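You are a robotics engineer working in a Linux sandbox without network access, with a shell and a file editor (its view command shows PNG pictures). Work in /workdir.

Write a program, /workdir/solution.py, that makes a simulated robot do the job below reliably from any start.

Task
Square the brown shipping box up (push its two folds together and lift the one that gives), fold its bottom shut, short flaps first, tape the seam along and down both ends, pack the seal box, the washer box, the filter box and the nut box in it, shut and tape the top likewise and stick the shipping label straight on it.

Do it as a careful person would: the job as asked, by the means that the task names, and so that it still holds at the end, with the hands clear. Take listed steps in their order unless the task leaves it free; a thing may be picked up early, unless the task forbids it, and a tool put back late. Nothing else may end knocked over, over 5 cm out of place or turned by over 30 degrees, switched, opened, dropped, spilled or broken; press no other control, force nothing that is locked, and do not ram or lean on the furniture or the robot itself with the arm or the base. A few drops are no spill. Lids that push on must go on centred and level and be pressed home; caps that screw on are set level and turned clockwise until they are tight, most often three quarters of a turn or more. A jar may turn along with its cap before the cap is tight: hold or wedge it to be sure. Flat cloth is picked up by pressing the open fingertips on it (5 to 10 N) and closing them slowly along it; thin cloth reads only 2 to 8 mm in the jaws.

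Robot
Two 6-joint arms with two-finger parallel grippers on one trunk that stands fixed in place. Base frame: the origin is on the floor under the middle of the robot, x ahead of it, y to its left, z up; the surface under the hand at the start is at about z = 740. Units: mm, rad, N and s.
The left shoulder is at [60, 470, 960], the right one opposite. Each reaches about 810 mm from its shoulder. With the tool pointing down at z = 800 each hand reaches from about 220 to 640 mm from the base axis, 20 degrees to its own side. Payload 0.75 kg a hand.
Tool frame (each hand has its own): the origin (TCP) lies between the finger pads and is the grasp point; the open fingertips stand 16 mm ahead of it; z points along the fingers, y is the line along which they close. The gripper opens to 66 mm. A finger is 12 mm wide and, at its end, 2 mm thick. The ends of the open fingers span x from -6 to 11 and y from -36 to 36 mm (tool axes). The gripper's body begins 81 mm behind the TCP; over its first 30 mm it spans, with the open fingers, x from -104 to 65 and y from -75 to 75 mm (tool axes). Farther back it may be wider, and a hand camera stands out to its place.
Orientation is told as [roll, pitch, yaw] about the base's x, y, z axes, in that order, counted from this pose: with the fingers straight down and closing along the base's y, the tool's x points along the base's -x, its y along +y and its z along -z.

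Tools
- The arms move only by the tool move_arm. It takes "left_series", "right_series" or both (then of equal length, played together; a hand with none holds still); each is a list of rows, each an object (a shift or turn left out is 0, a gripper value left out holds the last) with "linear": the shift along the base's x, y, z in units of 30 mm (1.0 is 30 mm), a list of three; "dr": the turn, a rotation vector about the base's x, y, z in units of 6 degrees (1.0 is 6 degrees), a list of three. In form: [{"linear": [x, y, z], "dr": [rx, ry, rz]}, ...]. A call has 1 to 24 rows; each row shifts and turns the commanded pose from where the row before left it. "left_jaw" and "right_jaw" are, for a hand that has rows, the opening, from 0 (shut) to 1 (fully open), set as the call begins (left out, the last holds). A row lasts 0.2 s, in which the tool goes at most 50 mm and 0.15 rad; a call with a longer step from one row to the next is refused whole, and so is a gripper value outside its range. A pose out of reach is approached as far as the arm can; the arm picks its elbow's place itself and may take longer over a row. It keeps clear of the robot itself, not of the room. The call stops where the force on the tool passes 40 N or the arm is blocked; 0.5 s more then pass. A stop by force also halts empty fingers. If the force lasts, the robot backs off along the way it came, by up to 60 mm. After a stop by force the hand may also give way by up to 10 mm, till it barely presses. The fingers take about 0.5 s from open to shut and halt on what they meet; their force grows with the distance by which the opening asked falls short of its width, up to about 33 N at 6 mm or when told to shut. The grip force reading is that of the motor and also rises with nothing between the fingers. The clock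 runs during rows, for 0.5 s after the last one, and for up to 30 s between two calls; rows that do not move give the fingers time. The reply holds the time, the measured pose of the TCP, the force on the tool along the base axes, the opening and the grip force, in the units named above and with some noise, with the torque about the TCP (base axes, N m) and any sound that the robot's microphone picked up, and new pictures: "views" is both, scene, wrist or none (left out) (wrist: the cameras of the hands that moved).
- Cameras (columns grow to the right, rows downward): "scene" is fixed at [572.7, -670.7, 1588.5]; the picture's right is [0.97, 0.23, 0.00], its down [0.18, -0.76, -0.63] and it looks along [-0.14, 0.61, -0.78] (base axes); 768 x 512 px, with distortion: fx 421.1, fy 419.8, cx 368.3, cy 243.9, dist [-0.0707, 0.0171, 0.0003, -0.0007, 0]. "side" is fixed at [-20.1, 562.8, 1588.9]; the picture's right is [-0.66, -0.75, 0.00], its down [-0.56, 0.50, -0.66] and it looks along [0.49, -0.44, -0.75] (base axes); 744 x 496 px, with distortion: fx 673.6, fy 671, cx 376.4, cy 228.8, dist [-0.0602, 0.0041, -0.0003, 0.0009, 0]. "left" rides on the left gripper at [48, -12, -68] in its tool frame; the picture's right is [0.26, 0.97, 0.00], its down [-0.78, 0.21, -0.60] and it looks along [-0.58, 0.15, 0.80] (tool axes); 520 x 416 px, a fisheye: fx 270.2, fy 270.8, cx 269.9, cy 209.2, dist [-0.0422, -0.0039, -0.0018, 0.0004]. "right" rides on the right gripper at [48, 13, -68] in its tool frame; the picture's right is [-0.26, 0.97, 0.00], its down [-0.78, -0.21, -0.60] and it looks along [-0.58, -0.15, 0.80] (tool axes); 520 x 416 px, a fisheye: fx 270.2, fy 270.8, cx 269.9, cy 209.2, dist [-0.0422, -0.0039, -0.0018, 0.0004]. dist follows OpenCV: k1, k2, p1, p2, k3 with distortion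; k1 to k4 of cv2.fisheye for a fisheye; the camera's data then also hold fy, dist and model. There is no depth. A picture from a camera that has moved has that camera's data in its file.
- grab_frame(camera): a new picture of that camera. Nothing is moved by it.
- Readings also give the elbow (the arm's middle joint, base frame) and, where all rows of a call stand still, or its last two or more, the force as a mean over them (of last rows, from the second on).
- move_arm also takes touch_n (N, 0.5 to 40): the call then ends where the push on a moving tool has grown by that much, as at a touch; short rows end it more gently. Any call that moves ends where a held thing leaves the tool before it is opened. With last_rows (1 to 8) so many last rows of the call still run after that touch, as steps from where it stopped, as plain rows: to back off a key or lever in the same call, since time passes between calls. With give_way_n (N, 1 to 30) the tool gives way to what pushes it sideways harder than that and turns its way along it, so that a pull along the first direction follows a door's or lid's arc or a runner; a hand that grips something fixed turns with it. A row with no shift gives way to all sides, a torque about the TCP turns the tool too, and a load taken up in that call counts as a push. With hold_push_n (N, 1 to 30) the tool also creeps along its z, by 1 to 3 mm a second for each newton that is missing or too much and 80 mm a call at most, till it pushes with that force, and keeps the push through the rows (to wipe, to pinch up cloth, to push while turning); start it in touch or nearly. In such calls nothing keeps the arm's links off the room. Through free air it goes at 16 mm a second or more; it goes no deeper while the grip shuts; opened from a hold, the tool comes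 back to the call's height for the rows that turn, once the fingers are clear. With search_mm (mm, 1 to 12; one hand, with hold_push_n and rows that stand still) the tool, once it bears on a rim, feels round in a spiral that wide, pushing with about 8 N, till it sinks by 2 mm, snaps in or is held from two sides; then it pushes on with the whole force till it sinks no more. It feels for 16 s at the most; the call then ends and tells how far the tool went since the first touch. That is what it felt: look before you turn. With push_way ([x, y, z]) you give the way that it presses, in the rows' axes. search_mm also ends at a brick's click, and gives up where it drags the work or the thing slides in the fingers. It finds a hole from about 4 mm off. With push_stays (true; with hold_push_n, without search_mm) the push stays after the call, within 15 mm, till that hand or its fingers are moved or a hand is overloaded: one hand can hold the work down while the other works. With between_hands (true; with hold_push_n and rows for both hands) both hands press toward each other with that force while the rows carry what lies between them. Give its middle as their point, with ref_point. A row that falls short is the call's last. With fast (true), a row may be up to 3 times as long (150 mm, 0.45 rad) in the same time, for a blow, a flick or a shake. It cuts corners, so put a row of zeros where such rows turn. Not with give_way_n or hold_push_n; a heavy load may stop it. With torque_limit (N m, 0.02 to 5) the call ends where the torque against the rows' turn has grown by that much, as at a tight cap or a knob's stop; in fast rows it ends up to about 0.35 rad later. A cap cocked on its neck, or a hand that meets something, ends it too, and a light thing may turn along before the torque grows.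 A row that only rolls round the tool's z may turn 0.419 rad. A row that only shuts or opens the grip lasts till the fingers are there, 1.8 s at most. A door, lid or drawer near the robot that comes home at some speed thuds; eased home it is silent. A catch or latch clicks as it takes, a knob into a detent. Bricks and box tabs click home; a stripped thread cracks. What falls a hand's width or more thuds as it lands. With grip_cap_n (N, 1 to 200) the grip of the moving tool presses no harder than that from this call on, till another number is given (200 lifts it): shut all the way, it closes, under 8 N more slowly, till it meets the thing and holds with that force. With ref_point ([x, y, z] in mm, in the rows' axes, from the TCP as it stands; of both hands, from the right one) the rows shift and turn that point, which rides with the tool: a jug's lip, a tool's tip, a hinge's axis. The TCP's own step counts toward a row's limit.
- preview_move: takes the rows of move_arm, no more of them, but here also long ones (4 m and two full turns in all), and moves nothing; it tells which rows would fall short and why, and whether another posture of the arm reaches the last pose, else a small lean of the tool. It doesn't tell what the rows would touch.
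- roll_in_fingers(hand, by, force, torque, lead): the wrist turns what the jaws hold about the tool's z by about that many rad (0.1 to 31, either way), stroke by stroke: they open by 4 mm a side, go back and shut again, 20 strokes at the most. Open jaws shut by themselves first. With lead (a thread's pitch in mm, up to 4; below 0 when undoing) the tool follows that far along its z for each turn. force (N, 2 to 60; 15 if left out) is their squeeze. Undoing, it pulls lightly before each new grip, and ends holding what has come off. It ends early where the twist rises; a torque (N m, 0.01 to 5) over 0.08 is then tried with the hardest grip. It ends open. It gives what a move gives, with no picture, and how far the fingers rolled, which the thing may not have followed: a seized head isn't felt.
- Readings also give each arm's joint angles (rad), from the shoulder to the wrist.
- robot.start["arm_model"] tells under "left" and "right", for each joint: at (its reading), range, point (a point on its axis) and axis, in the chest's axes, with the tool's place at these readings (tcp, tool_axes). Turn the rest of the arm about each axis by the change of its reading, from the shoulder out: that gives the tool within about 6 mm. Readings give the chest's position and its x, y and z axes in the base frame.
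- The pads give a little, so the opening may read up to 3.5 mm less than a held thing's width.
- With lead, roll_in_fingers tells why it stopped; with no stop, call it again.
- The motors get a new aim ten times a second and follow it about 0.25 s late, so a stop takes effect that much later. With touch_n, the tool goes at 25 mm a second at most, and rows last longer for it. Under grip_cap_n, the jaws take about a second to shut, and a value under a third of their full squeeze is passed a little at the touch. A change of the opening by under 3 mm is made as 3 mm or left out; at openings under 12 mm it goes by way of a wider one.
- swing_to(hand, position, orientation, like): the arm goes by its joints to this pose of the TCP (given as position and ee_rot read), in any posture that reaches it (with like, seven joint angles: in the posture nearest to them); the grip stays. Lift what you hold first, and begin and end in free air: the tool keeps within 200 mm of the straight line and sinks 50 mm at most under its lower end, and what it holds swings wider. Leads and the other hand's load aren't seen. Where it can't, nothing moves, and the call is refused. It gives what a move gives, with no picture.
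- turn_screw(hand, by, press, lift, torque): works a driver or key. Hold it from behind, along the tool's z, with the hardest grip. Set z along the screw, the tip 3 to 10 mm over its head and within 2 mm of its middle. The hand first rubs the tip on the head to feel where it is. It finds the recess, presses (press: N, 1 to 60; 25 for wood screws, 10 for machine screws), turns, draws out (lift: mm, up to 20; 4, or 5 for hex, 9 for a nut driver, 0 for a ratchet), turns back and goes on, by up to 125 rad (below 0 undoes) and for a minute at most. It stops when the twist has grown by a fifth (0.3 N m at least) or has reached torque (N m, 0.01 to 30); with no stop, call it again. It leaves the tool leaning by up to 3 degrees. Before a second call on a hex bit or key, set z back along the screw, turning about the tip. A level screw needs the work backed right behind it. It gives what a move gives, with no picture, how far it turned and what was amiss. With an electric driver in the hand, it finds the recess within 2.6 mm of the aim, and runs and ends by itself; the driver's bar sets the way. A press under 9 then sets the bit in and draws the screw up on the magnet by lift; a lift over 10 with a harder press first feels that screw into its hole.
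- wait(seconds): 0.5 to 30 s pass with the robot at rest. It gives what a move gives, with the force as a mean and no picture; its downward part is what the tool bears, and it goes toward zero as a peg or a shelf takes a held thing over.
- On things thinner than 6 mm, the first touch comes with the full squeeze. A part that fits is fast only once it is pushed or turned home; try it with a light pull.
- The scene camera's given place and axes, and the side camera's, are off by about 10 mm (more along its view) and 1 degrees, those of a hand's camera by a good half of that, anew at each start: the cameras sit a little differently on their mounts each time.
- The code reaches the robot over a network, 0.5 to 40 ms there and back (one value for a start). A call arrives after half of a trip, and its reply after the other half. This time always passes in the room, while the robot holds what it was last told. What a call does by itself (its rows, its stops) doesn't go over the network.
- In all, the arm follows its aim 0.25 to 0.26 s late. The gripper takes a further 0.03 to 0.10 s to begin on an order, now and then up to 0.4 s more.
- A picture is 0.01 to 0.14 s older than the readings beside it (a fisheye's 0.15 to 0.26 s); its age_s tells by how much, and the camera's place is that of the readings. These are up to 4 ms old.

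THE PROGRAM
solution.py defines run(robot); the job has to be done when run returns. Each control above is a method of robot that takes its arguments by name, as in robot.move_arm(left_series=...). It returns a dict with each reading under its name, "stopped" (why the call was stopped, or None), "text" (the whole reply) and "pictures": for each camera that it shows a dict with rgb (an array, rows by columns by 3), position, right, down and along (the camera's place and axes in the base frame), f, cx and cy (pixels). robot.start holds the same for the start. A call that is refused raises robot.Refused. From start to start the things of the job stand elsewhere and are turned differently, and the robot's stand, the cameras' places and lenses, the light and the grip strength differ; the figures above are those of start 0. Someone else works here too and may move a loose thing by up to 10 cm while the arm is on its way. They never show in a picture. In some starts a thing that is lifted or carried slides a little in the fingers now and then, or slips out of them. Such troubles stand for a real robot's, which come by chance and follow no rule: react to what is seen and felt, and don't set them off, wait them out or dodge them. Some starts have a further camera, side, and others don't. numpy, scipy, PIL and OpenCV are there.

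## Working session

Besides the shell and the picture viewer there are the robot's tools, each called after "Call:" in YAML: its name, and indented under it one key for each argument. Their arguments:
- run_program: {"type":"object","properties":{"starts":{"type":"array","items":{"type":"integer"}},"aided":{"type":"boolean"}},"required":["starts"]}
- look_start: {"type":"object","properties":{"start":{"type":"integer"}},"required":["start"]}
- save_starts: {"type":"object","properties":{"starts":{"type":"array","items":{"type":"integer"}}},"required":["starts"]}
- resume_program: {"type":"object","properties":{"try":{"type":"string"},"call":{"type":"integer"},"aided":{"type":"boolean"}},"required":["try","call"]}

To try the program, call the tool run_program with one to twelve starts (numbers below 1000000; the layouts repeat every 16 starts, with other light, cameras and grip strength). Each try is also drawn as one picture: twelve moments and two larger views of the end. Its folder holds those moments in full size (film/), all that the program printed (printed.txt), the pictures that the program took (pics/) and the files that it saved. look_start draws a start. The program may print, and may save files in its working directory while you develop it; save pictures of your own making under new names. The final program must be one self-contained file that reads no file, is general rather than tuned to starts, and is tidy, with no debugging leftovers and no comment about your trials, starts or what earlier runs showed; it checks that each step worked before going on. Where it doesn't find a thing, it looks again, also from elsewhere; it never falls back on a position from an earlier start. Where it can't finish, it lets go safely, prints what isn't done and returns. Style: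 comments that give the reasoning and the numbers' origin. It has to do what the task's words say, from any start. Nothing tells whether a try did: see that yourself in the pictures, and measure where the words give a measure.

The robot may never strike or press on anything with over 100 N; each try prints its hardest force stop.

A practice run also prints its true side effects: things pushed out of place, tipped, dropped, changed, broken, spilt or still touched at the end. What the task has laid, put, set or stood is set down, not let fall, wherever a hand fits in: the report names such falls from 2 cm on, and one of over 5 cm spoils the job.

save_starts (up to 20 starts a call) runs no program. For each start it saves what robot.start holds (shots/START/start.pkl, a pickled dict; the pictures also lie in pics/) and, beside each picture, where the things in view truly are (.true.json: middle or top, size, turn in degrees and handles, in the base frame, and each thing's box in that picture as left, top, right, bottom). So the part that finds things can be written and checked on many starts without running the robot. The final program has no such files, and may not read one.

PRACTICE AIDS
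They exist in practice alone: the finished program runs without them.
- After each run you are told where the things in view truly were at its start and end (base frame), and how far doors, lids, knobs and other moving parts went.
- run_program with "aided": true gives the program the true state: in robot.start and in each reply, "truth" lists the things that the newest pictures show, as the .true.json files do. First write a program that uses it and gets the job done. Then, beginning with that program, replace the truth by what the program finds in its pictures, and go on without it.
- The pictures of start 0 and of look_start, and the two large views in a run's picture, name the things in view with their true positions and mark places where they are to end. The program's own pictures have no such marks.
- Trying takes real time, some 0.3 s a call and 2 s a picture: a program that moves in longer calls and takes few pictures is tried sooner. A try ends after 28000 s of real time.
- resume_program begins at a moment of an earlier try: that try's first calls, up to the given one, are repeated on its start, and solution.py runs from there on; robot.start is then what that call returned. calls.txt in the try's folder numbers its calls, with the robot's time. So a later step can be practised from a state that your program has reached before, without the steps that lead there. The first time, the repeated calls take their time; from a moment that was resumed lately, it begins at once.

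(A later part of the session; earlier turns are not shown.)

Call:
run_program:
  starts: [130,131,129,133,135,143]
  aided: true

```text
start 130: the program ran to its end; ended at 227 s after 179 calls; force stops 0; side effects: ct carton front bottom is still touched; ct carton left bottom is still touched; picture: runs/092_start130/film.png
truly, at the start (base frame, mm): seal box middle [535.0, 318.0, 764.0], turned -86.0 degrees; brown shipping box inside top [387.0, -59.0, 818.0], turned -94.0 degrees; washer box middle [635.0, 322.0, 766.0], turned -91.0 degrees; filter box middle [539.0, 188.0, 763.0], turned -89.0 degrees; nut box middle [639.0, 192.0, 765.0], turned -85.0 degrees; shipping label middle [487.0, -555.0, 821.0], turned -87.0 degrees; brown shipping box front bottom flap middle [343.0, -56.0, 742.0], turned to 0.0 degrees (shut 90.0, open 0.0); brown shipping box back bottom flap middle [333.0, -205.0, 751.0], turned to 0.0 degrees (shut 90.0, open 0.0); brown shipping box left bottom flap middle [349.0, -21.0, 748.0], turned to 0.0 degrees (shut 90.0, open 0.0); brown shipping box back wall middle [421.0, -211.0, 751.0], turned to 178.0 degrees (shut 90.0, open 0.0); brown shipping box right bottom flap middle [334.0, -241.0, 744.0], turned to -0.0 degrees (shut 90.0, open 0.0); brown shipping box left wall middle [433.0, -26.0, 748.0], turned to 2.0 degrees (shut 90.0, open 0.0); brown shipping box right wall middle [419.0, -246.0, 744.0], turned to 2.0 degrees (shut 90.0, open 0.0); brown shipping box front top flap middle [520.0, -67.0, 742.0], turned to 0.0 degrees (shut 90.0, open 0.0); brown shipping box back top flap middle [510.0, -217.0, 751.0], turned to 0.0 degrees (shut 90.0, open 0.0); brown shipping box left top flap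 middle [518.0, -32.0, 748.0], turned to 0.0 degrees (shut 90.0, open 0.0)
truly, at the end (base frame, mm): brown shipping box middle [310.0, 132.0, 1025.0], turned -44.0 degrees; seal box middle [537.0, 324.0, 764.0], turned -86.0 degrees; brown shipping box inside top [363.0, 156.0, 1093.0], turned -44.0 degrees; washer box middle [636.0, 326.0, 766.0], turned -91.0 degrees; filter box middle [559.0, 246.0, 763.0], turned -55.0 degrees; nut box middle [640.0, 196.0, 765.0], turned -85.0 degrees; shipping label middle [487.0, -555.0, 821.0], turned -87.0 degrees; brown shipping box front bottom flap middle [303.0, 89.0, 1102.0], turned to -3.9 degrees (shut 90.0, open 0.0); brown shipping box left bottom flap middle [306.0, 158.0, 1136.0], turned to -1.4 degrees (shut 90.0, open 0.0); brown shipping box back bottom flap middle [457.0, 73.0, 1105.0], turned to -0.5 degrees (shut 90.0, open 0.0); brown shipping box left wall middle [311.0, 198.0, 1061.0], turned to 39.8 degrees (shut 90.0, open 0.0); brown shipping box right bottom flap middle [456.0, 9.0, 1066.0], turned to -1.2 degrees (shut 90.0, open 0.0); brown shipping box back wall middle [462.0, 115.0, 1027.0], turned to 140.2 degrees (shut 90.0, open 0.0); brown shipping box right wall middle [462.0, 50.0, 991.0], turned to 39.8 degrees (shut 90.0, open 0.0); brown shipping box front top flap middle [302.0, 161.0, 945.0], turned to -29.9 degrees (shut 90.0, open 0.0); brown shipping box left top flap middle [316.0, 238.0, 986.0], turned to 0.0 degrees (shut 90.0, open 0.0)
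truly, parts that move: brown shipping box front bottom flap turns from 90 (shut) to 0 (open) degrees: 0 at the start, -12.3 to 1 on the way, -3.9 at the end; brown shipping box back bottom flap turns from 90 (shut) to 0 (open) degrees: 0 at the start, -1.3 to 2.8 on the way, -0.5 at the end; brown shipping box left bottom flap turns from 90 (shut) to 0 (open) degrees: 0 at the start, -1.5 to 0.4 on the way, -1.4 at the end; brown shipping box back wall turns from 90 (shut) to 0 (open) degrees: 178 at the start, 80.6 to 178 on the way, 140.2 at the end; brown shipping box right bottom flap turns from 90 (shut) to 0 (open) degrees: -0 at the start, -1.2 to 2.5 on the way, -1.2 at the end; brown shipping box left wall turns from 90 (shut) to 0 (open) degrees: 2 at the start, 2 to 99.4 on the way, 39.8 at the end; brown shipping box right wall turns from 90 (shut) to 0 (open) degrees: 2 at the start, 2 to 99.4 on the way, 39.8 at the end; brown shipping box front top flap turns from 90 (shut) to 0 (open) degrees: 0 at the start, -58.9 to 0.9 on the way, -29.9 at the end

start 131: the program ran to its end; ended at 215 s after 169 calls; force stops 0; side effects: ct carton front bottom is still touched; ct carton back bottom is still touched; picture: runs/092_start131/film.png
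truly, at the start (base frame, mm): brown shipping box middle [445.0, 51.0, 742.0], turned -110.0 degrees; seal box middle [622.0, 430.0, 764.0], turned 164.0 degrees; brown shipping box inside top [403.0, 65.0, 818.0], turned -110.0 degrees; washer box middle [591.0, 335.0, 766.0], turned 159.0 degrees; filter box middle [499.0, 470.0, 763.0], turned 161.0 degrees; nut box middle [468.0, 375.0, 765.0], turned 165.0 degrees; shipping label middle [483.0, -448.0, 821.0], turned -95.0 degrees; brown shipping box back bottom flap middle [311.0, -61.0, 751.0], turned to 0.0 degrees (shut 90.0, open 0.0); brown shipping box back wall middle [395.0, -91.0, 751.0], turned to 178.0 degrees (shut 90.0, open 0.0); brown shipping box right bottom flap middle [303.0, -95.0, 744.0], turned to -0.0 degrees (shut 90.0, open 0.0); brown shipping box right wall middle [383.0, -124.0, 744.0], turned to 2.0 degrees (shut 90.0, open 0.0); brown shipping box front bottom flap middle [361.0, 80.0, 742.0], turned to 0.0 degrees (shut 90.0, open 0.0); brown shipping box back top flap middle [478.0, -120.0, 751.0], turned to 0.0 degrees (shut 90.0, open 0.0); brown shipping box left bottom flap middle [377.0, 112.0, 748.0], turned to 0.0 degrees (shut 90.0, open 0.0); brown shipping box left wall middle [457.0, 84.0, 748.0], turned to 2.0 degrees (shut 90.0, open 0.0); brown shipping box right top flap middle [463.0, -152.0, 744.0], turned to -0.0 degrees (shut 90.0, open 0.0)
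truly, at the end (base frame, mm): brown shipping box middle [295.0, 191.0, 1059.0], turned -34.0 degrees; seal box middle [623.0, 431.0, 764.0], turned 163.0 degrees; brown shipping box inside top [347.0, 219.0, 1125.0], turned -34.0 degrees; washer box middle [591.0, 336.0, 766.0], turned 158.0 degrees; filter box middle [500.0, 472.0, 763.0], turned 161.0 degrees; nut box middle [468.0, 378.0, 765.0], turned 164.0 degrees; shipping label middle [483.0, -448.0, 821.0], turned -95.0 degrees; brown shipping box front bottom flap middle [299.0, 142.0, 1133.0], turned to -4.4 degrees (shut 90.0, open 0.0); brown shipping box left bottom flap middle [293.0, 210.0, 1171.0], turned to -1.1 degrees (shut 90.0, open 0.0); brown shipping box back bottom flap middle [454.0, 154.0, 1127.0], turned to -1.4 degrees (shut 90.0, open 0.0); brown shipping box left wall middle [287.0, 254.0, 1099.0], turned to 40.3 degrees (shut 90.0, open 0.0); brown shipping box right bottom flap middle [461.0, 92.0, 1083.0], turned to -0.8 degrees (shut 90.0, open 0.0); brown shipping box back wall middle [447.0, 200.0, 1052.0], turned to 139.7 degrees (shut 90.0, open 0.0); brown shipping box right wall middle [455.0, 137.0, 1012.0], turned to 40.3 degrees (shut 90.0, open 0.0); brown shipping box front top flap middle [278.0, 225.0, 981.0], turned to -25.5 degrees (shut 90.0, open 0.0); brown shipping box left top flap middle [281.0, 299.0, 1027.0], turned to 0.9 degrees (shut 90.0, open 0.0)
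truly, parts that move: brown shipping box back bottom flap turns from 90 (shut) to 0 (open) degrees: 0 at the start, -1.7 to 8.6 on the way, -1.4 at the end; brown shipping box back wall turns from 90 (shut) to 0 (open) degrees: 178 at the start, 81.9 to 178 on the way, 139.7 at the end; brown shipping box right bottom flap turns from 90 (shut) to 0 (open) degrees: -0 at the start, -2.6 to 2.2 on the way, -0.8 at the end; brown shipping box right wall turns from 90 (shut) to 0 (open) degrees: 2 at the start, 2 to 98.1 on the way, 40.3 at the end; brown shipping box front bottom flap turns from 90 (shut) to 0 (open) degrees: 0 at the start, -5.2 to 1.3 on the way, -4.4 at the end; brown shipping box back top flap turns from 90 (shut) to 0 (open) degrees: 0 at the start, 0 to 0 on the way, 0 at the end; brown shipping box left bottom flap turns from 90 (shut) to 0 (open) degrees: 0 at the start, -1.6 to 0.3 on the way, -1.1 at the end; brown shipping box left wall turns from 90 (shut) to 0 (open) degrees: 2 at the start, 2 to 98.1 on the way, 40.3 at the end

start 129: the program ran to its end; ended at 1073 s after 767 calls; force stops 0; side effects: none; picture: runs/092_start129/film.png
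truly, at the start (base frame, mm): brown shipping box middle [388.0, 7.0, 742.0], turned -77.0 degrees; seal box middle [445.0, 306.0, 764.0], turned -10.0 degrees; brown shipping box inside top [344.0, -4.0, 818.0], turned -77.0 degrees; washer box middle [465.0, 404.0, 766.0], turned -15.0 degrees; filter box middle [572.0, 279.0, 763.0], turned -13.0 degrees; nut box middle [593.0, 377.0, 765.0], turned -9.0 degrees; shipping label middle [464.0, -464.0, 821.0], turned -89.0 degrees; order board middle [514.0, 342.0, 743.0], turned -102.0 degrees; brown shipping box left top flap middle [462.0, 60.0, 748.0], turned to 0.0 degrees (shut 90.0, open 0.0); brown shipping box left wall middle [380.0, 41.0, 748.0], turned to 2.0 degrees (shut 90.0, open 0.0); brown shipping box front top flap middle [474.0, 27.0, 742.0], turned to 0.0 degrees (shut 90.0, open 0.0); brown shipping box left bottom flap middle [297.0, 21.0, 748.0], turned to 0.0 degrees (shut 90.0, open 0.0); brown shipping box front bottom flap middle [301.0, -14.0, 742.0], turned to 0.0 degrees (shut 90.0, open 0.0); brown shipping box back bottom flap middle [336.0, -160.0, 751.0], turned to 0.0 degrees (shut 90.0, open 0.0); brown shipping box right bottom flap middle [348.0, -193.0, 744.0], turned to -0.0 degrees (shut 90.0, open 0.0); brown shipping box back wall middle [422.0, -139.0, 751.0], turned to 178.0 degrees (shut 90.0, open 0.0)
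truly, at the end (base frame, mm): brown shipping box middle [355.0, -51.0, 792.0], turned 153.0 degrees; seal box middle [392.0, -23.0, 764.0], turned -114.0 degrees; brown shipping box inside top [391.0, 17.0, 748.0], turned 153.0 degrees; washer box middle [408.0, 55.0, 767.0], turned -24.0 degrees; filter box middle [341.0, 3.0, 764.0], turned -116.0 degrees; nut box middle [379.0, -9.0, 800.0], turned -116.0 degrees; shipping label middle [383.0, -10.0, 845.0], turned -115.0 degrees; red tape gun middle [422.0, -334.0, 775.0], turned 2.0 degrees; label feeder middle [490.0, -464.0, 783.0], turned -89.0 degrees; tape gun board middle [428.0, -400.0, 743.0], turned -89.0 degrees; order board middle [515.0, 353.0, 743.0], turned -99.0 degrees; brown shipping box right top flap middle [325.0, 52.0, 839.0], turned to 90.0 degrees (shut 90.0, open 0.0); brown shipping box back top flap middle [406.0, 53.0, 843.0], turned to 90.2 degrees (shut 90.0, open 0.0)
truly, parts that move: brown shipping box left top flap turns from 90 (shut) to 0 (open) degrees: 0 at the start, 0 to 152.9 on the way, 91.6 at the end; brown shipping box left wall turns from 90 (shut) to 0 (open) degrees: 2 at the start, 2 to 135 on the way, 89 at the end; brown shipping box front top flap turns from 90 (shut) to 0 (open) degrees: 0 at the start, -107 to 90.4 on the way, 90.3 at the end; brown shipping box left bottom flap turns from 90 (shut) to 0 (open) degrees: 0 at the start, 0 to 148.8 on the way, 89.7 at the end; brown shipping box front bottom flap turns from 90 (shut) to 0 (open) degrees: 0 at the start, -3.6 to 90.3 on the way, 90 at the end; brown shipping box back bottom flap turns from 90 (shut) to 0 (open) degrees: 0 at the start, -3.2 to 90.3 on the way, 90 at the end; brown shipping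 box right bottom flap turns from 90 (shut) to 0 (open) degrees: -0 at the start, -0.5 to 150 on the way, 89.7 at the end; brown shipping box back wall turns from 90 (shut) to 0 (open) degrees: 178 at the start, 45 to 178 on the way, 91 at the end

start 133: the program ran to its end; ended at 1150 s after 812 calls; force stops 0; side effects: none; picture: runs/092_start133/film.png
truly, at the start (base frame, mm): seal box middle [602.0, 294.0, 764.0], turned 103.0 degrees; brown shipping box inside top [455.0, 32.0, 818.0], turned -88.0 degrees; washer box middle [504.0, 275.0, 766.0], turned 98.0 degrees; filter box middle [578.0, 421.0, 763.0], turned 100.0 degrees; nut box middle [480.0, 403.0, 765.0], turned 104.0 degrees; shipping label middle [486.0, -518.0, 821.0], turned -92.0 degrees; brown shipping box back bottom flap middle [416.0, -119.0, 751.0], turned to 0.0 degrees (shut 90.0, open 0.0); brown shipping box right bottom flap middle [421.0, -154.0, 744.0], turned to -0.0 degrees (shut 90.0, open 0.0); brown shipping box front bottom flap middle [411.0, 31.0, 742.0], turned to 0.0 degrees (shut 90.0, open 0.0); brown shipping box left bottom flap middle [414.0, 66.0, 748.0], turned to 0.0 degrees (shut 90.0, open 0.0); brown shipping box back wall middle [505.0, -116.0, 751.0], turned to 178.0 degrees (shut 90.0, open 0.0); brown shipping box right wall middle [506.0, -151.0, 744.0], turned to 2.0 degrees (shut 90.0, open 0.0); order board middle [542.0, 343.0, 743.0], turned 11.0 degrees; brown shipping box left wall middle [499.0, 69.0, 748.0], turned to 2.0 degrees (shut 90.0, open 0.0); brown shipping box back top flap middle [594.0, -113.0, 751.0], turned to 0.0 degrees (shut 90.0, open 0.0); brown shipping box right top flap middle [591.0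, -148.0, 744.0], turned to -0.0 degrees (shut 90.0, open 0.0)
truly, at the end (base frame, mm): brown shipping box middle [365.0, -83.0, 792.0], turned 151.0 degrees; seal box middle [402.0, -56.0, 764.0], turned 65.0 degrees; brown shipping box inside top [403.0, -16.0, 748.0], turned 151.0 degrees; washer box middle [418.0, 20.0, 767.0], turned 154.0 degrees; filter box middle [345.0, -20.0, 764.0], turned 63.0 degrees; nut box middle [386.0, -39.0, 801.0], turned 62.0 degrees; shipping label middle [389.0, -43.0, 845.0], turned -117.0 degrees; red tape gun middle [454.0, -385.0, 775.0], turned -3.0 degrees; tape gun board middle [454.0, -452.0, 743.0], turned -92.0 degrees; label feeder middle [512.0, -519.0, 783.0], turned -92.0 degrees; order board middle [542.0, 344.0, 743.0], turned 11.0 degrees; brown shipping box front top flap middle [384.0, -50.0, 843.0], turned to 90.3 degrees (shut 90.0, open 0.0); wiping cloth middle [474.0, 640.0, 766.0], its own corners [[574.0, 605.0, 742.0], [475.0, 635.0, 741.0], [346.0, 711.0, 741.0], [471.0, 601.0, 781.0]], 17% lying open
truly, parts that move: brown shipping box back bottom flap turns from 90 (shut) to 0 (open) degrees: 0 at the start, -3.2 to 90.3 on the way, 90 at the end; brown shipping box right bottom flap turns from 90 (shut) to 0 (open) degrees: -0 at the start, -0.7 to 150 on the way, 89.7 at the end; brown shipping box front bottom flap turns from 90 (shut) to 0 (open) degrees: 0 at the start, -2.8 to 90.3 on the way, 90 at the end; brown shipping box left bottom flap turns from 90 (shut) to 0 (open) degrees: 0 at the start, -0.2 to 148.5 on the way, 89.7 at the end; brown shipping box back wall turns from 90 (shut) to 0 (open) degrees: 178 at the start, 45 to 178 on the way, 91.4 at the end; brown shipping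 box right wall turns from 90 (shut) to 0 (open) degrees: 2 at the start, 2 to 135 on the way, 88.6 at the end; brown shipping box left wall turns from 90 (shut) to 0 (open) degrees: 2 at the start, 2 to 129.5 on the way, 88.6 at the end; brown shipping box back top flap turns from 90 (shut) to 0 (open) degrees: 0 at the start, -93.4 to 90.4 on the way, 90.2 at the end

start 135: the program ran to its end; ended at 521 s after 322 calls; force stops 0; side effects: none; picture: runs/092_start135/film.png
truly, at the start (base frame, mm): brown shipping box middle [420.0, 195.0, 742.0], turned -105.0 degrees; seal box middle [434.0, 447.0, 764.0], turned 92.0 degrees; brown shipping box inside top [377.0, 207.0, 818.0], turned -105.0 degrees; washer box middle [334.0, 447.0, 766.0], turned 87.0 degrees; filter box middle [434.0, 577.0, 763.0], turned 89.0 degrees; nut box middle [334.0, 577.0, 765.0], turned 93.0 degrees; shipping label middle [459.0, -370.0, 821.0], turned -88.0 degrees; brown shipping box back bottom flap middle [295.0, 73.0, 751.0], turned to 0.0 degrees (shut 90.0, open 0.0); brown shipping box back wall middle [381.0, 50.0, 751.0], turned to 178.0 degrees (shut 90.0, open 0.0); brown shipping box right wall middle [372.0, 16.0, 744.0], turned to 2.0 degrees (shut 90.0, open 0.0); brown shipping box back top flap middle [467.0, 27.0, 751.0], turned to 0.0 degrees (shut 90.0, open 0.0); brown shipping box front bottom flap middle [334.0, 218.0, 742.0], turned to 0.0 degrees (shut 90.0, open 0.0); brown shipping box left bottom flap middle [347.0, 251.0, 748.0], turned to 0.0 degrees (shut 90.0, open 0.0); order board middle [384.0, 507.0, 743.0], turned 0.0 degrees; brown shipping box left wall middle [429.0, 229.0, 748.0], turned to 2.0 degrees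 (shut 90.0, open 0.0); brown shipping box front top flap middle [506.0, 172.0, 742.0], turned to 0.0 degrees (shut 90.0, open 0.0)
truly, at the end (base frame, mm): brown shipping box middle [512.0, 182.0, 742.0], turned -88.0 degrees; seal box middle [434.0, 447.0, 764.0], turned 92.0 degrees; washer box middle [334.0, 447.0, 766.0], turned 87.0 degrees; filter box middle [434.0, 577.0, 763.0], turned 89.0 degrees; nut box middle [334.0, 577.0, 765.0], turned 93.0 degrees; shipping label middle [459.0, -370.0, 821.0], turned -88.0 degrees; brown shipping box back bottom flap middle [425.0, 128.0, 887.0], turned to -0.8 degrees (shut 90.0, open 0.0); brown shipping box left bottom flap middle [424.0, 265.0, 815.0], turned to 0.1 degrees (shut 90.0, open 0.0); brown shipping box right bottom flap middle [432.0, 42.0, 813.0], turned to 0.5 degrees (shut 90.0, open 0.0); brown shipping box back wall middle [514.0, 131.0, 886.0], turned to 110.1 degrees (shut 90.0, open 0.0); brown shipping box left wall middle [509.0, 268.0, 815.0], turned to 69.9 degrees (shut 90.0, open 0.0); brown shipping box right wall middle [517.0, 45.0, 814.0], turned to 69.9 degrees (shut 90.0, open 0.0); brown shipping box front bottom flap middle [423.0, 179.0, 742.0], turned to -0.0 degrees (shut 90.0, open 0.0); brown shipping box back top flap middle [602.0, 134.0, 886.0], turned to 0.0 degrees (shut 90.0, open 0.0); red tape gun middle [415.0, -236.0, 775.0], turned 2.0 degrees; brown shipping box right top flap middle [602.0, 48.0, 813.0], turned to -0.0 degrees (shut 90.0, open 0.0)
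truly, parts that move: brown shipping box back bottom flap turns from 90 (shut) to 0 (open) degrees: 0 at the start, -1.2 to 2 on the way, -0.8 at the end; brown shipping box back wall turns from 90 (shut) to 0 (open) degrees: 178 at the start, 60.1 to 178 on the way, 110.1 at the end; brown shipping box right wall turns from 90 (shut) to 0 (open) degrees: 2 at the start, 2 to 119.9 on the way, 69.9 at the end; brown shipping box back top flap turns from 90 (shut) to 0 (open) degrees: 0 at the start, 0 to 0 on the way, 0 at the end; brown shipping box front bottom flap turns from 90 (shut) to 0 (open) degrees: 0 at the start, -0.9 to 1.3 on the way, -0 at the end; brown shipping box left bottom flap turns from 90 (shut) to 0 (open) degrees: 0 at the start, 0 to 0.4 on the way, 0.1 at the end; brown shipping box left wall turns from 90 (shut) to 0 (open) degrees: 2 at the start, 2 to 100.2 on the way, 69.9 at the end; brown shipping box front top flap turns from 90 (shut) to 0 (open) degrees: 0 at the start, -0.7 to 0.4 on the way, -0 at the end

start 143: the program ran to its end; ended at 386 s after 302 calls; force stops 0; side effects: ct carton front bottom is still touched; ct carton left bottom is still touched; picture: runs/092_start143/film.png
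truly, at the start (base frame, mm): brown shipping box middle [489.0, -34.0, 742.0], turned -106.0 degrees; seal box middle [621.0, 311.0, 764.0], turned -173.0 degrees; brown shipping box inside top [446.0, -22.0, 818.0], turned -106.0 degrees; washer box middle [629.0, 211.0, 766.0], turned -178.0 degrees; filter box middle [491.0, 300.0, 763.0], turned -176.0 degrees; nut box middle [499.0, 200.0, 765.0], turned -172.0 degrees; shipping label middle [486.0, -560.0, 821.0], turned -93.0 degrees; brown shipping box back bottom flap middle [363.0, -154.0, 751.0], turned to 0.0 degrees (shut 90.0, open 0.0); brown shipping box back wall middle [448.0, -178.0, 751.0], turned to 178.0 degrees (shut 90.0, open 0.0); brown shipping box back top flap middle [534.0, -203.0, 751.0], turned to 0.0 degrees (shut 90.0, open 0.0); brown shipping box front bottom flap middle [404.0, -10.0, 742.0], turned to 0.0 degrees (shut 90.0, open 0.0); brown shipping box left bottom flap middle [417.0, 23.0, 748.0], turned to 0.0 degrees (shut 90.0, open 0.0); brown shipping box left wall middle [499.0, 0.0, 748.0], turned to 2.0 degrees (shut 90.0, open 0.0); wiping cloth middle [474.0, 590.0, 766.0], its own corners [[575.0, 555.0, 742.0], [476.0, 585.0, 741.0], [346.0, 660.0, 741.0], [471.0, 551.0, 781.0]], 17% lying open; brown shipping box front top flap middle [575.0, -58.0, 742.0], turned to 0.0 degrees (shut 90.0, open 0.0); red tape gun middle [453.0, -423.0, 775.0], turned -3.0 degrees
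truly, at the end (base frame, mm): brown shipping box middle [340.0, 151.0, 1042.0], turned -59.0 degrees; seal box middle [623.0, 316.0, 764.0], turned -174.0 degrees; brown shipping box inside top [393.0, 158.0, 1113.0], turned -59.0 degrees; washer box middle [666.0, 223.0, 766.0], turned -172.0 degrees; filter box middle [493.0, 307.0, 763.0], turned -177.0 degrees; nut box middle [586.0, 211.0, 765.0], turned -174.0 degrees; shipping label middle [486.0, -560.0, 821.0], turned -93.0 degrees; brown shipping box front bottom flap middle [316.0, 110.0, 1117.0], turned to -3.1 degrees (shut 90.0, open 0.0); brown shipping box left bottom flap middle [339.0, 189.0, 1161.0], turned to -1.5 degrees (shut 90.0, open 0.0); brown shipping box back bottom flap middle [465.0, 77.0, 1143.0], turned to 1.2 degrees (shut 90.0, open 0.0); brown shipping box left wall middle [360.0, 226.0, 1088.0], turned to 51.9 degrees (shut 90.0, open 0.0); brown shipping box right bottom flap middle [446.0, 4.0, 1093.0], turned to -1.2 degrees (shut 90.0, open 0.0); brown shipping box back wall middle [487.0, 118.0, 1067.0], turned to 128.1 degrees (shut 90.0, open 0.0); brown shipping box right wall middle [468.0, 43.0, 1021.0], turned to 51.9 degrees (shut 90.0, open 0.0); brown shipping box front top flap middle [365.0, 193.0, 967.0], turned to 4.7 degrees (shut 90.0, open 0.0); brown shipping box left top flap middle [381.0, 266.0, 1016.0], turned to -1.3 degrees (shut 90.0, open 0.0)
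truly, parts that move: brown shipping box back bottom flap turns from 90 (shut) to 0 (open) degrees: 0 at the start, -3.5 to 9.8 on the way, 1.2 at the end; brown shipping box back wall turns from 90 (shut) to 0 (open) degrees: 178 at the start, 82.6 to 178 on the way, 128.1 at the end; brown shipping box back top flap turns from 90 (shut) to 0 (open) degrees: 0 at the start, -0.2 to 0 on the way, -0.2 at the end; brown shipping box front bottom flap turns from 90 (shut) to 0 (open) degrees: 0 at the start, -3.6 to 1.1 on the way, -3.1 at the end; brown shipping box left bottom flap turns from 90 (shut) to 0 (open) degrees: 0 at the start, -1.9 to 0.4 on the way, -1.5 at the end; brown shipping box left wall turns from 90 (shut) to 0 (open) degrees: 2 at the start, 2 to 97.4 on the way, 51.9 at the end; brown shipping box front top flap turns from 90 (shut) to 0 (open) degrees: 0 at the start, 0 to 17.7 on the way, 4.7 at the end; brown shipping box left top flap turns from 90 (shut) to 0 (open) degrees: 0 at the start, -11.4 to 0 on the way, -1.3 at the end
```

```bash
cd /workdir && ./brief
```

```text
092_start129: survey@1 square_box@30
      see#12 the lying box q0.65 n92 [497 84 740 6 25] | [] yNone tNone c26 bb=2
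   stand_up@162 fold1@190 S D N F tape1@302 turn_over@424 pack@498
      see#32 the seal box q0.41 n65 [454 308 783 -7] | [448 313 764] y-7.0 t0
      see#44 the filter box q0.69 n68 [583 299 780 -3] | [576 300 763] y-4.0 t0
   fold2@709 D S N F tape2@836 stick_label@960 end@1069
    in box sea [19 -35 -80] y93 t5 was [-2 42 -77] y3 t0 fil [-38 -35 -80] y91 t11 nut [1 -29 -44] y91 t4 shi [5 -28 1] y92 t0
092_start130: survey@1 square_box@30
      see#19 the lying box q0.11 n25 [565 82 740 -45 92] | [414 99 873] y-64.0 t68 c42
      TROUBLE the lying box was not found
  
092_start131: survey@1 square_box@30
      see#19 the lying box q0.20 n41 [504 164 740 -14 89] | [386 196 872] y-57.0 t71 c35 bb=-2 fb=-5 ft=2
      TROUBLE the lying box was not found
  
092_start133: survey@1 square_box@30
      see#17 the lying box right q0.67 n84 [482 48 740 1 9] | [481 51 742] y-89.0 t0 c9
      see#20 the lying box left q0.57 n23 [493 56 742 5 25] | [493 60 742] y-85.0 t0 c25 bb=2
   stand_up@274 fold1@301 S N F tape1@396
      SHORT ('roll', 104) ['right:row 4 (row 4: the arm is stretched; short by 13.0 mm and 0.0']
   turn_over@519 pack@592 fold2@782 D S N F tape2@910 stick_label@1037 end@1144
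    in box sea [19 -35 -79] y94 t5 was [-4 39 -76] y3 t0 fil [-49 -32 -79] y92 t0 nut [-4 -28 -42] y91 t1 shi [1 -30 2] y92 t0
092_start135: survey@1 square_box@30
      see#10 the lying box left q0.44 n49 [488 153 738 4 2] | [] yNone tNone c2
      SNAG reach overfold 156
      SHORT ('swing_wall', 124) ['right:row 1 (row 1: joint 2 at its end (1 is at the shoulder); sho']
      SHORT ('see_corner', 164) ['right:row 2 (row 2: joint 2 at its end (1 is at the shoulder); sho']
      see#22 the lying box q0.66 n38 [509 179 740 2 69] | [506 185 742] y-88.0 t0 c70
      TROUBLE the box could not be squared up
  
092_start143: survey@1 square_box@30
      see#31 the lying box q0.13 n27 [450 38 740 21 25] | [433 149 894] y-62.0 t62 c39 bb=-4 fb=-4 lb=-2 ft=18 lt=-11
      TROUBLE the lying box was not found
  
```

```bash
cd /workdir && cat src/squaring.py && cat src/shapes.py
```

```text
from seeing import *

SPOT_YAW = -32.0


def survey(job):
    rig = job.rig
    for _ in range(3):
        job.lying = calibrate(rig, find_flat_box(rig))
        if job.lying is not None:
            break
    else:
        raise Trouble('the cameras could not be calibrated')
    edge = find_table_edge(rig)
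    job.gun = see_gun(rig, Pose([590, -380, TABLE + 35]), 400)
    job.spot = vec(np.clip(edge + 130, 380, 415), max(-45, job.gun.p[1] + 256))


def slide_flat(rig, flat, goal):
    """Both hands press their open fingertips on the flat box, which grips them better than the table, and move it."""
    def press(frame, height):
        return {h: frame @ tip_pose(vec(-30, y, height), hand_axes(-SIDE[h] * 48, 77), TIP)
                for h, y in (('left', 50), ('right', -190))}

    start, end = lying_frame(flat), lying_frame(goal)
    # A half open box is pressed flat again on the way down.
    rig.travel(**press(start, 80 + 2 * INNER_W * np.sin(np.radians(flat[4]))))
    rig.reach(**press(start, 30))
    drag = 4 * capped(end.p - start.p, 10) / 10
    for frame, force in ((start, -5 * Z), (end, drag - 5 * Z)):
        rig.move(**{h: rig.loaded(h, p, (force, TIP)) for h, p in press(frame, 12).items()}, step=8)
    rig.move(**press(end, 25), step=8)
    rig.anchor(*HANDS)
    rig.rise(TABLE + 120, *HANDS)


def flat_goal(job):
    """The nearest place where both fingertips find table beside the flat box and the right hand clears the gun."""
    x, y, z, yaw, corner = job.lying
    y = max(min(y, 110), job.gun.p[1] + np.interp(job.gun.p[0], [560, 600], [452, 432]))
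    return vec(np.clip(x, 472, 478), y, z, np.clip(yaw, -3, 2), corner)


def place_flat(job):
    for _ in range(4):
        job.lying = see_lying_box(job.rig, job.lying)
        goal = flat_goal(job)
        job.rig.note('flat', job.lying, goal)
        if np.all(np.abs(goal - job.lying) < [8, 8, 1, 3, 1]):
            return
        slide_flat(job.rig, job.lying, goal)
    job.lying = see_lying_box(job.rig, job.lying)


def spatula(point, azimuth, dip, width):
    """The hand with one finger above the other and the lower fingertip at `point`."""
    R = tool_axes(heading(azimuth, dip), heading(azimuth, dip - 90))
    return tip_pose(point, R, (3, -max(2, width / 2 + 1), 16))


def clamp_pose(frame, x, z):
    return frame @ spatula(vec(x, -20, z), -4, 45, 0)


def wedge_pose(frame, y, z):
    return frame @ spatula(vec(-75, y, z), 95, 63, 66)


def lifting_pose(frame, angle, shut):
    """The right fingertip on the end wall, which turns up about the fold between the two lower panels."""
    a = np.radians(angle)
    radius = 125 if shut else np.interp(angle, [0, 30, 80], [145, 144, 138])
    point = vec(np.interp(angle, [10, 60], [-75, -40]), -INNER_L - radius * np.cos(a) - 3 * np.sin(a),
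                2 + radius * np.sin(a) - 3 * min(0, np.cos(a)))
    return frame @ spatula(point, np.interp(angle, [60, 130], [95, 82]), np.interp(angle, [10, 50], [63, 47]), 0 if shut else 66)


def close_look(job, hand):
    """The lying box as this hand's own camera sees it from where it is, which takes the arm's last errors out."""
    views = job.rig.look(hand)
    fit = Fit(views, [views[0].cardboard()], lying_box, job.lying, [10, 10, 4, 3, 0], reaches=(30, 20, 12, 6, 4, 3))
    job.rig.seen('the lying box ' + hand, views, fit)
    if fit.quality < 0.45:
        raise Snag('the box is not where it was')
    return lying_frame(fit.x)


def press_down(rig, hand, pose, force):
    """Presses the fingertip on what lies at `pose`; returns how much higher it has come to rest."""
    rig.move(**{hand: rig.loaded(hand, pose, (-force * Z, TIP)).shifted(-3 * Z)}, step=4)
    return rig.pose(hand).p[2] - pose.p[2]


def clamp_flap(job):
    """The lower long flap stands out 4 mm from under the short flap above it. The left fingertip comes in at the
    height of the gap between the two until it nudges the box, and presses on that ledge. Returns the height of the
    hand with the tip on the bare table."""
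    rig = job.rig
    for height in (5.5, 7.0, 4.5):
        rig.reach(left=clamp_pose(lying_frame(job.lying), -146, 30))
        frame = close_look(job, 'left')
        rig.reach(left=clamp_pose(frame, -140, 10), step=10)
        frame = frame.shifted(press_down(rig, 'left', clamp_pose(frame, -140, 0), 4) * Z)
        rig.move(left=clamp_pose(frame, -140, 12), step=6)
        for x in (-134, -128, -122):
            rig.reach(left=clamp_pose(frame, x, height), within=1.0, step=4)
        # Pressed harder, the thin fingertip digs into the board's edge and stays caught in it.
        rest = press_down(rig, 'left', clamp_pose(frame, -119.5, 0), 2.5)
        rig.note('  rest', frame.inv() @ (rig.pose('left') @ vec(3, -2, 16)))
        if 1.8 < rest < 6.5:
            return clamp_pose(frame, 0, 0).p[2]
        release_flap(rig, frame)
    raise Snag('the fingertip missed the flap')


def release_flap(rig, frame):
    rig.move(left=rig.pose('left').shifted(3 * Z), step=5)
    rig.move(left=rig.aim['left'].shifted(frame.R @ vec(-25, 0, 20)), step=10)
    rig.anchor('left')


def swing_wall(rig, frame, start, end, shut, left=None):
    angles = np.linspace(start, end, int(abs(end - start) / 8) + 2)[1:]
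    rig.move(left, [lifting_pose(frame, a, shut) for a in angles], step=12)


def lift_fold(job, floor):
    """The right finger's pad presses against the right fold, which lies 5 mm over the table, and carries it up."""
    rig = job.rig
    rig.reach(right=wedge_pose(lying_frame(job.lying), -285, 30))
    frame = close_look(job, 'right')
    rig.reach(right=wedge_pose(frame, -278, 10), step=10)
    frame = frame.shifted(press_down(rig, 'right', wedge_pose(frame, -278, 0), 6) * Z)
    rig.move(right=wedge_pose(frame, -278, 8), step=6)
    for y in (-268, -257):
        rig.reach(right=wedge_pose(frame, y, 2.5), within=1.5, step=5)
    rig.note('  in', frame.inv() @ (rig.pose('right') @ vec(3, -34, 16)))
    # The right finger moves over from the flap to the wall and draws the box along, so the left one follows it.
    for start, end, follow in ((0, 20, 0), (20, 40, 8), (40, 65, 8), (65, 100, 0)):
        swing_wall(rig, frame, start, end, False, rig.aim['left'].shifted(follow * frame.R[:, 0]))
        if rig.pose('left').p[2] < floor + 1.2:
            break
    else:
        rig.wait(10)
    rig.note('lifted %d left %.1f' % (end, rig.pose('left').p[2] - floor))
    # Any way back but the one it came would drag the box along.
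    swing_wall(rig, frame, end, 10, False)
    rig.move(right=[rig.aim['right'].shifted(frame.R @ vec(0, -25, z)) for z in (10, 60)], step=15)


def overfold(job, depth):
    """The creases spring back by about 45 degrees, so the shut fingertips lay the wall over by that much too far."""
    rig, frame, corner = job.rig, lying_frame(job.lying), job.lying[4]
    start = lifting_pose(frame, corner - 14, True)
    rig.travel(right=start.shifted(frame.R @ vec(0, -40, 60)), jaws={'right': 0})
    rig.reach(right=[start.shifted(frame.R @ vec(0, -25, 0)), start])
    swing_wall(rig, frame, corner - 14, depth, True)
    rig.note('deep')
    rig.wait(20)
    swing_wall(rig, frame, depth, 60, True)


def see_corner(job, hands):
    job.rig.rise(TABLE + 220, *hands)
    job.lying = see_lying_box(job.rig, job.lying, hands)
    return job.lying[4]


def open_up(job):
    rig, depth = job.rig, 135
    if job.lying[4] > 90:
        return rig.wait(20)
    if job.lying[4] < 25 or job.lying[4] < 60 and np.any(np.abs(flat_goal(job) - job.lying) > [50, 50, 1, 18, 1]):
        place_flat(job)
    frame = lying_frame(job.lying)
    rig.travel(left=clamp_pose(frame, -160, 130), right=wedge_pose(frame, -285, 170), jaws={'left': 0, 'right': 66})
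    floor = clamp_flap(job)
    if job.lying[4] < 25:
        lift_fold(job, floor)
    for _ in range(3):
        if rig.pose('left').p[2] < floor + 1.2 or not 25 < see_corner(job, ['right']) < 86:
            break
        depth = 135 if job.lying[4] < 65 else min(150, depth + 91 - job.lying[4])
        overfold(job, depth)
    release_flap(rig, frame)


def square_box(job):
    for _ in range(5):
        try:
            open_up(job)
        except Snag:
            withdraw(job.rig, TABLE + 220)
        if 83 < see_corner(job, HANDS) < 103:
            return
    raise Trouble('the box could not be squared up')


def lying_pose(values):
    """The lying box's middle and axes: x along it, y up, z away from the robot."""
    corner = np.radians(values[4])
    return lying_frame(values) @ Pose([0, -INNER_W * np.cos(corner), BOARD + INNER_W * np.sin(corner)], LYING)


def tip_up(job):
    """The left hand takes the upper long flap at the near end and stands the box on its far end, bottom up."""
    rig = job.rig
    box = lying_pose(job.lying)
    grip = Pose([25 - INNER_W * np.cos(np.radians(job.lying[4])), 76.75, -102], tool_axes(turn(Y, -25) @ Z, Y))
    way, swing = [], SPOT_YAW + 90 - job.lying[3]
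    for s in np.linspace(0, 1, 10):
        R = turn(Z, s * swing) @ box.R @ turn(X, 90 * s)
        xy = box.p[:2] + (job.spot - box.p[:2]) * min(1, 1.5 * s)
        way.append(Pose([*xy, TABLE + 12 + 127 * abs(R[2, 2]) + HALF_W * abs(R[2, 1])], R) @ grip)
    park(rig, 'right')
    rig.travel(left=(box @ grip @ Pose(-70 * Z)).shifted(90 * Z), jaws={'left': 66})
    rig.reach(left=box @ grip @ Pose(-60 * Z))
    rig.reach(left=box @ grip, step=15)
    rig.move(jaws={'left': 0}, rest=4)
    rig.note('pinched', rig.width('left'))
    if rig.width('left') < 1:
        raise Snag('the flap is not between the fingers')
    rig.move(left=way[0], step=10)
    rig.move(left=way[1:], step=20)
    rig.move(left=way[-1].shifted(-12 * Z), step=8, rest=2)
    rig.note('down')
    rig.move(jaws={'left': 50}, rest=3)
    rig.move(left=rig.aim['left'] @ Pose(-70 * Z), step=20)


def stand_up(job):
    """A box that has slid out of the fingers on the way has either come to stand or fallen back."""
    rig = job.rig
    job.box = Box(level([*job.spot, TABLE + 127 + HALF_H], SPOT_YAW), 180 - job.lying[4], np.zeros(4), 0)
    for _ in range(4):
        try:
            tip_up(job)
        except Snag:
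            withdraw(rig, job.box.top.p[2] + 115)
        with suppress(Trouble):
            return see_box(job)
        see_corner(job, HANDS)
    raise Trouble('the box could not be stood up')
from vision import *

TABLE = 740.0
# The box: half sizes inside and over the walls, flap length and board thickness (mm).
INNER_L, INNER_W, HALF_L, HALF_W, HALF_H, FLAP, BOARD = 110.0, 75.0, 113.5, 78.5, 52.75, 76.0, 3.5
# Half lengths of walls and flaps, and half heights to the creases: the two ends first, then the two sides.
WALL_HALF, FLAP_HALF, CREASE = vec(75, 75, 110, 110), vec(72.35, 72.35, 107.35, 107.35), vec(47, 47, 51, 51)


def turns(axis, degrees):
    return Rotation.from_rotvec(np.radians(degrees)[:, None] * axis).as_matrix()


def box_slabs(corner, up, down):
    """Walls and flaps (left, right, near, far) about the box's middle, for corner angles and flap angles."""
    n = len(corner)
    c, s, o = np.cos(np.radians(corner)), np.sin(np.radians(corner)), np.zeros(n)
    across, end, x, y = np.column_stack([-c, s, o]), np.column_stack([s, c, o]), np.tile(X, (n, 1)), np.tile(Y, (n, 1))
    out, along = np.stack([-end, end, -y, y], 1), np.stack([across, across, x, x], 1)
    middle = np.stack([-INNER_L * x, INNER_L * x, -INNER_W * across, INNER_W * across], 1) + BOARD / 2 * out
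    p, R = [middle], [np.stack([along, out, np.broadcast_to(Z, out.shape)], -1)]
    for way, angles in ((Z, up), (-Z, down)):
        c, s = np.cos(np.radians(angles))[..., None], np.sin(np.radians(angles))[..., None]
        p.append(middle + CREASE[:, None] * way + FLAP / 2 * (c * way - s * out))
        R.append(np.stack([along, c * out + s * way, c * way - s * out], -1))
    flaps = [(h, BOARD / 2, FLAP / 2) for h in FLAP_HALF]
    return Slabs(np.hstack(p), np.concatenate(R, 1), [(h, BOARD / 2, k) for h, k in zip(WALL_HALF, CREASE)] + 2 * flaps)


LYING = np.column_stack([Y, Z, X])


def lying_box(v):
    """Values: x, y and z of the table under the middle of the wall that lies on it, yaw, corner angle."""
    n = len(v)
    body = box_slabs(v[:, 4], np.zeros((n, 4)), np.zeros((n, 4)))
    body.p = body.p - body.p[:, 2:3] + BOARD / 2 * Y
    return body.moved(v[:, :3], turns(Z, v[:, 3]) @ LYING)


def placed(body, pose, v):
    """The first six values shift and turn a body along and about the axes of `pose` (mm, degrees)."""
    return body.moved(pose @ v[:, :3], pose.R @ from_rotvec(np.radians(v[:, 3:6])))


def adjusted(pose, v):
    return pose @ Pose(v[:3], from_rotvec(np.radians(v[3:6])))


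def standing_box(top, under):
    """Values: shift and turn of the top, corner angle, the four upper flaps' angles."""
    def shape(v):
        body = box_slabs(v[:, 6], v[:, 7:], np.full((len(v), 4), under))
        body.p = body.p - HALF_H * Z
        return placed(body, top, v)
    return shape


def rigid(parts, pose):
    """A thing made of (middle, turn about z, half sizes) cuboids."""
    middles, yaws, halves = (np.array(column, float) for column in zip(*parts))
    return lambda v: placed(Slabs(middles[None], turns(Z, yaws)[None], halves), pose, v)


# The gun's axes: origin in the roller's middle, x away from the handle, y towards the roll, z along the axles.
# The handle is one cuboid; eight more, turned against each other, make up the round roll.
GUN = [((-228, 33.5, 0), 0, (60, 10.5, 16.5))] + [((-104.5, 60, 0), 22.5 * k, (53, 10.5, 24)) for k in range(8)]
TAPE_RUN = ((-33, 34, 0), -62, (38, 0.5, 24))


def finger_edges(width):
    """The open fingers' outline as their own camera sees it: the end, the pad's far edge and the back's near edge."""
    lines = []
    for s in (-1, 1):
        y = s * width / 2
        lines += [((-0.6, y, 16), (6.8, y, 16), Z), ((-2.3, y + s * 0.2, 14), (-17.3, y + s * 4.0, -29), -X),
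                  ((8.2, y + s * 3.0, 14), (15.1, y + s * 16.5, -19), s * Y)]
    edges = strokes(lines, 1.5)
    return lambda v: Wire(np.zeros((len(v), 3)), np.tile(np.eye(3), (len(v), 1, 1)), *edges)
```

```bash
cd /workdir && cat runs/092_start130/log.txt | cut -c1-200; echo; cat runs/092_start135/log.txt | cut -c1-170 | head -90
```

```text
=== survey t1 n1
  see#1 the flat box q0.91 n201 [428 -57 740 -2 2] | [431 -61 742] y-94.0 t0 c2 
calibration n 8 chi 0.68 [-1.0 -0.4 0.3 1.7 0.6 -1.5] [-0.3 -0.2 0.2 0.9 -0.8 2.1]
  see#7 the tape gun q0.82 n64 [-6 -92 0 0 0 3] | [440 -422 775] y3.0 t0
=== square_box t30 n28
  see#8 the lying box q0.95 n207 [434 -60 740 -4 2] | [431 -61 742] y-94.0 t0 c2 
flat [434.0 -59.9 740.0 -3.5 2.0] [472.0 -25.2 740.0 -3.0 2.0]
  see#9 the lying box q0.93 n218 [477 -21 740 -3 2] | [475 -23 742] y-93.0 t0 c2 
flat [477.2 -21.0 740.0 -3.0 2.1] [477.2 -21.0 740.0 -3.0 2.1]
  see#10 the lying box left q0.85 n40 [475 -22 742 -3 2] | [] yNone tNone c2 
  rest [-119.7 -23.2 3.1]
  see#11 the lying box right q0.84 n108 [482 -24 740 -4 2] | [] yNone tNone c2 
  in [-74.3 -257.8 2.6]
lifted 100 left 3.4 l e[2 -7 13] F[-3 6 11] r e[3 -2 -5] F[-5 -6 1] [] yNone tNone c96 rb=2
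  see#12 the lying box q0.84 n113 [497 -8 740 3 24] | [] yNone tNone c24 bb=2
  see#13 the lying box q0.82 n188 [496 -9 740 3 24] | [494 -12 742] y-87.0 t0 c24 bb=2
  see#14 the lying box q0.80 n182 [496 -9 740 3 24] | [494 -12 742] y-87.0 t0 c24 bb=2
flat [496.2 -9.0 740.0 3.3 23.9] [478.0 -9.0 740.0 2.0 23.9]
  see#15 the lying box q0.94 n180 [483 -1 740 0 9] | [481 -3 742] y-90.0 t0 c8 
flat [482.8 -0.9 740.0 0.2 8.9] [478.0 -0.9 740.0 0.2 8.9]
  see#16 the lying box left q0.80 n37 [484 3 740 -1 9] | [481 -3 742] y-90.0 t0 c8 
  rest [-118.7 -22.9 3.3]
  see#17 the lying box right q0.79 n85 [485 -5 741 0 9] | [484 -6 742] y-90.0 t0 c9 
  in [-74.2 -257.7 2.4]
lifted 100 left 3.3 l e[0 -9 12] F[-4 3 11] r e[4 -2 -5] F[-6 -6 1] [494 -1 744] y-87.0 t1 c99 
  see#18 the lying box q0.82 n99 [498 3 740 3 25] | [495 0 742] y-87.0 t0 c25 bb=2
  see#19 the lying box q0.11 n25 [565 82 740 -45 92] | [414 99 873] y-64.0 t68 c42 
  see#20 the lying box q0.11 n29 [664 55 740 -13 59] | [329 46 958] y-38.0 t68 c42 fb=-4
  see#21 the lying box q0.12 n34 [437 -190 740 14 -2] | [453 126 864] y-68.0 t66 c47 fb=-4 ft=-59
  see#22 the lying box q0.20 n50 [622 198 740 5 84] | [310 132 1025] y-44.0 t68 c40 fb=-4 ft=-30
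TROUBLE the lying box was not found

=== survey t1 n1
  see#1 the flat box q0.97 n209 [422 194 740 -15 2] | [420 195 742] y-105.0 t0 c2 
calibration n 8 chi 0.75 [1.2 -0.2 0.2 -1.2 -2.6 0.9] [-1.3 0.3 -0.2 1.0 1.4 1.4]
  see#7 the tape gun q0.84 n69 [-34 88 -0 0 0 2] | 
=== square_box t30 n28
  see#8 the lying box q0.97 n281 [425 192 740 -16 2] | [] yNone tNone c2 
flat [425.4 192.0 740.0 -15.7 2.2] [472.0 163.7 740.0 -3.0 2.2]
  see#9 the lying box q0.95 n226 [478 158 740 -4 2] | [475 165 742] y-94.0 t0 c2 
flat [477.6 157.6 740.0 -4.4 2.3] [477.6 163.7 740.0 -3.0 2.3]
  see#10 the lying box left q0.44 n49 [488 153 738 4 2] | [] yNone tNone c2 
  see#11 the lying box q0.90 n234 [480 159 740 -4 1] | [475 165 742] y-94.0 t0 c2 
  see#12 the lying box q0.91 n237 [480 159 740 -4 1] | [] yNone tNone c2 
flat [480.4 158.6 740.0 -4.3 1.5] [478.0 163.7 740.0 -3.0 1.5]
  see#13 the lying box left q0.64 n55 [481 161 740 -4 1] | [] yNone tNone c2 
  rest [-118.4 -24.5 2.9]
  see#14 the lying box right q0.90 n97 [491 155 740 -5 1] | [] yNone tNone c2 
  in [-74.2 -257.1 2.3]
lifted 100 left 2.9 l e[2 -8 9] F[-6 5 12] r e[4 3 -7] F[3 2 2] [] yNone tNone c100 rb=2
  see#15 the lying box q0.80 n93 [509 164 740 0 25] | [] yNone tNone c25 bb=2
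  see#16 the lying box q0.79 n202 [508 163 740 0 25] | [502 168 742] y-89.0 t0 c25 bb=2
  see#17 the lying box left q0.63 n42 [506 162 742 -1 25] | [502 168 742] y-89.0 t0 c25 bb=2
  rest [-118.8 -23.6 3.7]
  see#18 the lying box q0.78 n83 [510 163 740 0 25] | [504 167 742] y-89.0 t0 c26 bb=2
   SNAG reach overfold 156
  see#19 the lying box q0.72 n162 [509 181 740 1 40] | [503 186 742] y-88.0 t0 c40 
  see#20 the lying box left q0.46 n27 [510 183 740 1 40] | [503 186 742] y-88.0 t0 c40 
  rest [-119.3 -24.2 3.4]
  see#21 the lying box q0.71 n79 [511 180 740 1 40] | [505 185 742] y-88.0 t0 c40 
   SHORT ('swing_wall', 124) ['right hand out of reach, approached as f:row 1 (row 1: joint 2 at its end (1 is at the shoulder); sho']
deep l e[2 -7 10] F[-5 3 15] r e[0 0 0] F[-6 -10 10] [506 185 742] y-88.0 t0 c114 
   SHORT ('swing_wall', 124) ['right hand out of reach, approached as f:row 2 (row 2: joint 2 at its end (1 is at the shoulder); sho']
   SHORT ('see_corner', 164) ['right hand out of reach, approached as f:row 2 (row 2: joint 2 at its end (1 is at the shoulder); sho']
  see#22 the lying box q0.66 n38 [509 179 740 2 69] | [506 185 742] y-88.0 t0 c70 
  see#23 the lying box q0.68 n88 [515 182 740 1 69] | [506 185 742] y-88.0 t0 c70 
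  see#24 the lying box q0.73 n60 [512 185 740 2 68] | [506 185 742] y-88.0 t0 c70 
   SHORT ('swing_wall', 124) ['right hand out of reach, approached as f:row 16 (row 16: joint 2 at its end (1 is at the shoulder); s']
deep l e[4 -8 10] F[-3 2 14] r e[0 0 0] F[3 2 2] [506 185 742] y-88.0 t0 c117 
  see#25 the lying box q0.52 n32 [512 181 740 1 69] | [507 185 742] y-88.0 t0 c70 
  see#26 the lying box q0.60 n78 [517 182 740 1 69] | [507 185 742] y-88.0 t0 c70 
  see#27 the lying box q0.74 n57 [513 186 740 1 68] | [507 185 742] y-88.0 t0 c70 
   SHORT ('swing_wall', 124) ['right hand out of reach, approached as f:row 16 (row 16: joint 2 at its end (1 is at the shoulder); s']
deep l e[4 -8 10] F[-2 1 13] r e[0 0 0] F[-0 -2 5] [507 185 742] y-88.0 t0 c114 
  see#28 the lying box q0.79 n144 [512 182 740 1 69] | [507 187 742] y-88.0 t0 c69 
  see#29 the lying box left q0.74 n77 [512 185 740 1 69] | [507 187 742] y-88.0 t0 c69 
  rest [-117.5 -25.7 3.7]
  see#30 the lying box q0.34 n52 [591 339 740 1 38] | [511 182 742] y-88.0 t0 c68 
  see#31 the lying box q0.61 n81 [521 178 740 1 67] | [511 182 742] y-88.0 t0 c68 
  see#32 the lying box q0.75 n63 [518 184 740 1 67] | [511 182 742] y-88.0 t0 c68 
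   SHORT ('swing_wall', 124) ['right hand out of reach, approached as f:row 1 (row 1: joint 2 at its end (1 is at the shoulder); sho']
deep l e[4 -8 10] F[-5 3 13] r e[0 0 0] F[-8 -12 9] [511 182 742] y-88.0 t0 c113 
  see#33 the lying box q0.45 n32 [522 181 740 0 69] | [511 182 742] y-88.0 t0 c70 
  see#34 the lying box q0.60 n72 [522 178 740 1 69] | [511 182 742] y-88.0 t0 c70 
  see#35 the lying box q0.60 n45 [518 183 740 1 68] | [512 182 742] y-88.0 t0 c70 
  see#36 the lying box q0.75 n68 [521 178 740 1 69] | [512 182 742] y-88.0 t0 c70 
   SHORT ('swing_wall', 124) ['right hand out of reach, approached as f:row 15 (row 15: joint 2 at its end (1 is at the shoulder); s']
deep l e[5 -9 10] F[-2 1 11] r e[0 0 0] F[-9 -10 5] [512 182 742] y-88.0 t0 c111 
  see#37 the lying box q0.53 n31 [520 179 740 0 70] | [512 182 742] y-88.0 t0 c70 
  see#38 the lying box q0.65 n82 [522 179 740 1 69] | [512 181 742] y-88.0 t0 c70 
  see#39 the lying box q0.69 n54 [518 182 740 1 68] | [512 181 742] y-88.0 t0 c70 
  see#40 the lying box q0.78 n80 [522 179 740 1 69] | [512 181 742] y-88.0 t0 c70 
   SHORT ('swing_wall', 124) ['right hand out of reach, approached as f:row 15 (row 15: joint 2 at its end (1 is at the shoulder); s']
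deep l e[6 -9 10] F[-2 1 11] r e[0 0 0] F[-7 -9 3] [512 181 742] y-88.0 t0 c113 
  see#41 the lying box q0.79 n143 [518 176 740 1 70] | [512 182 742] y-88.0 t0 c70 
TROUBLE the box could not be squared up
```

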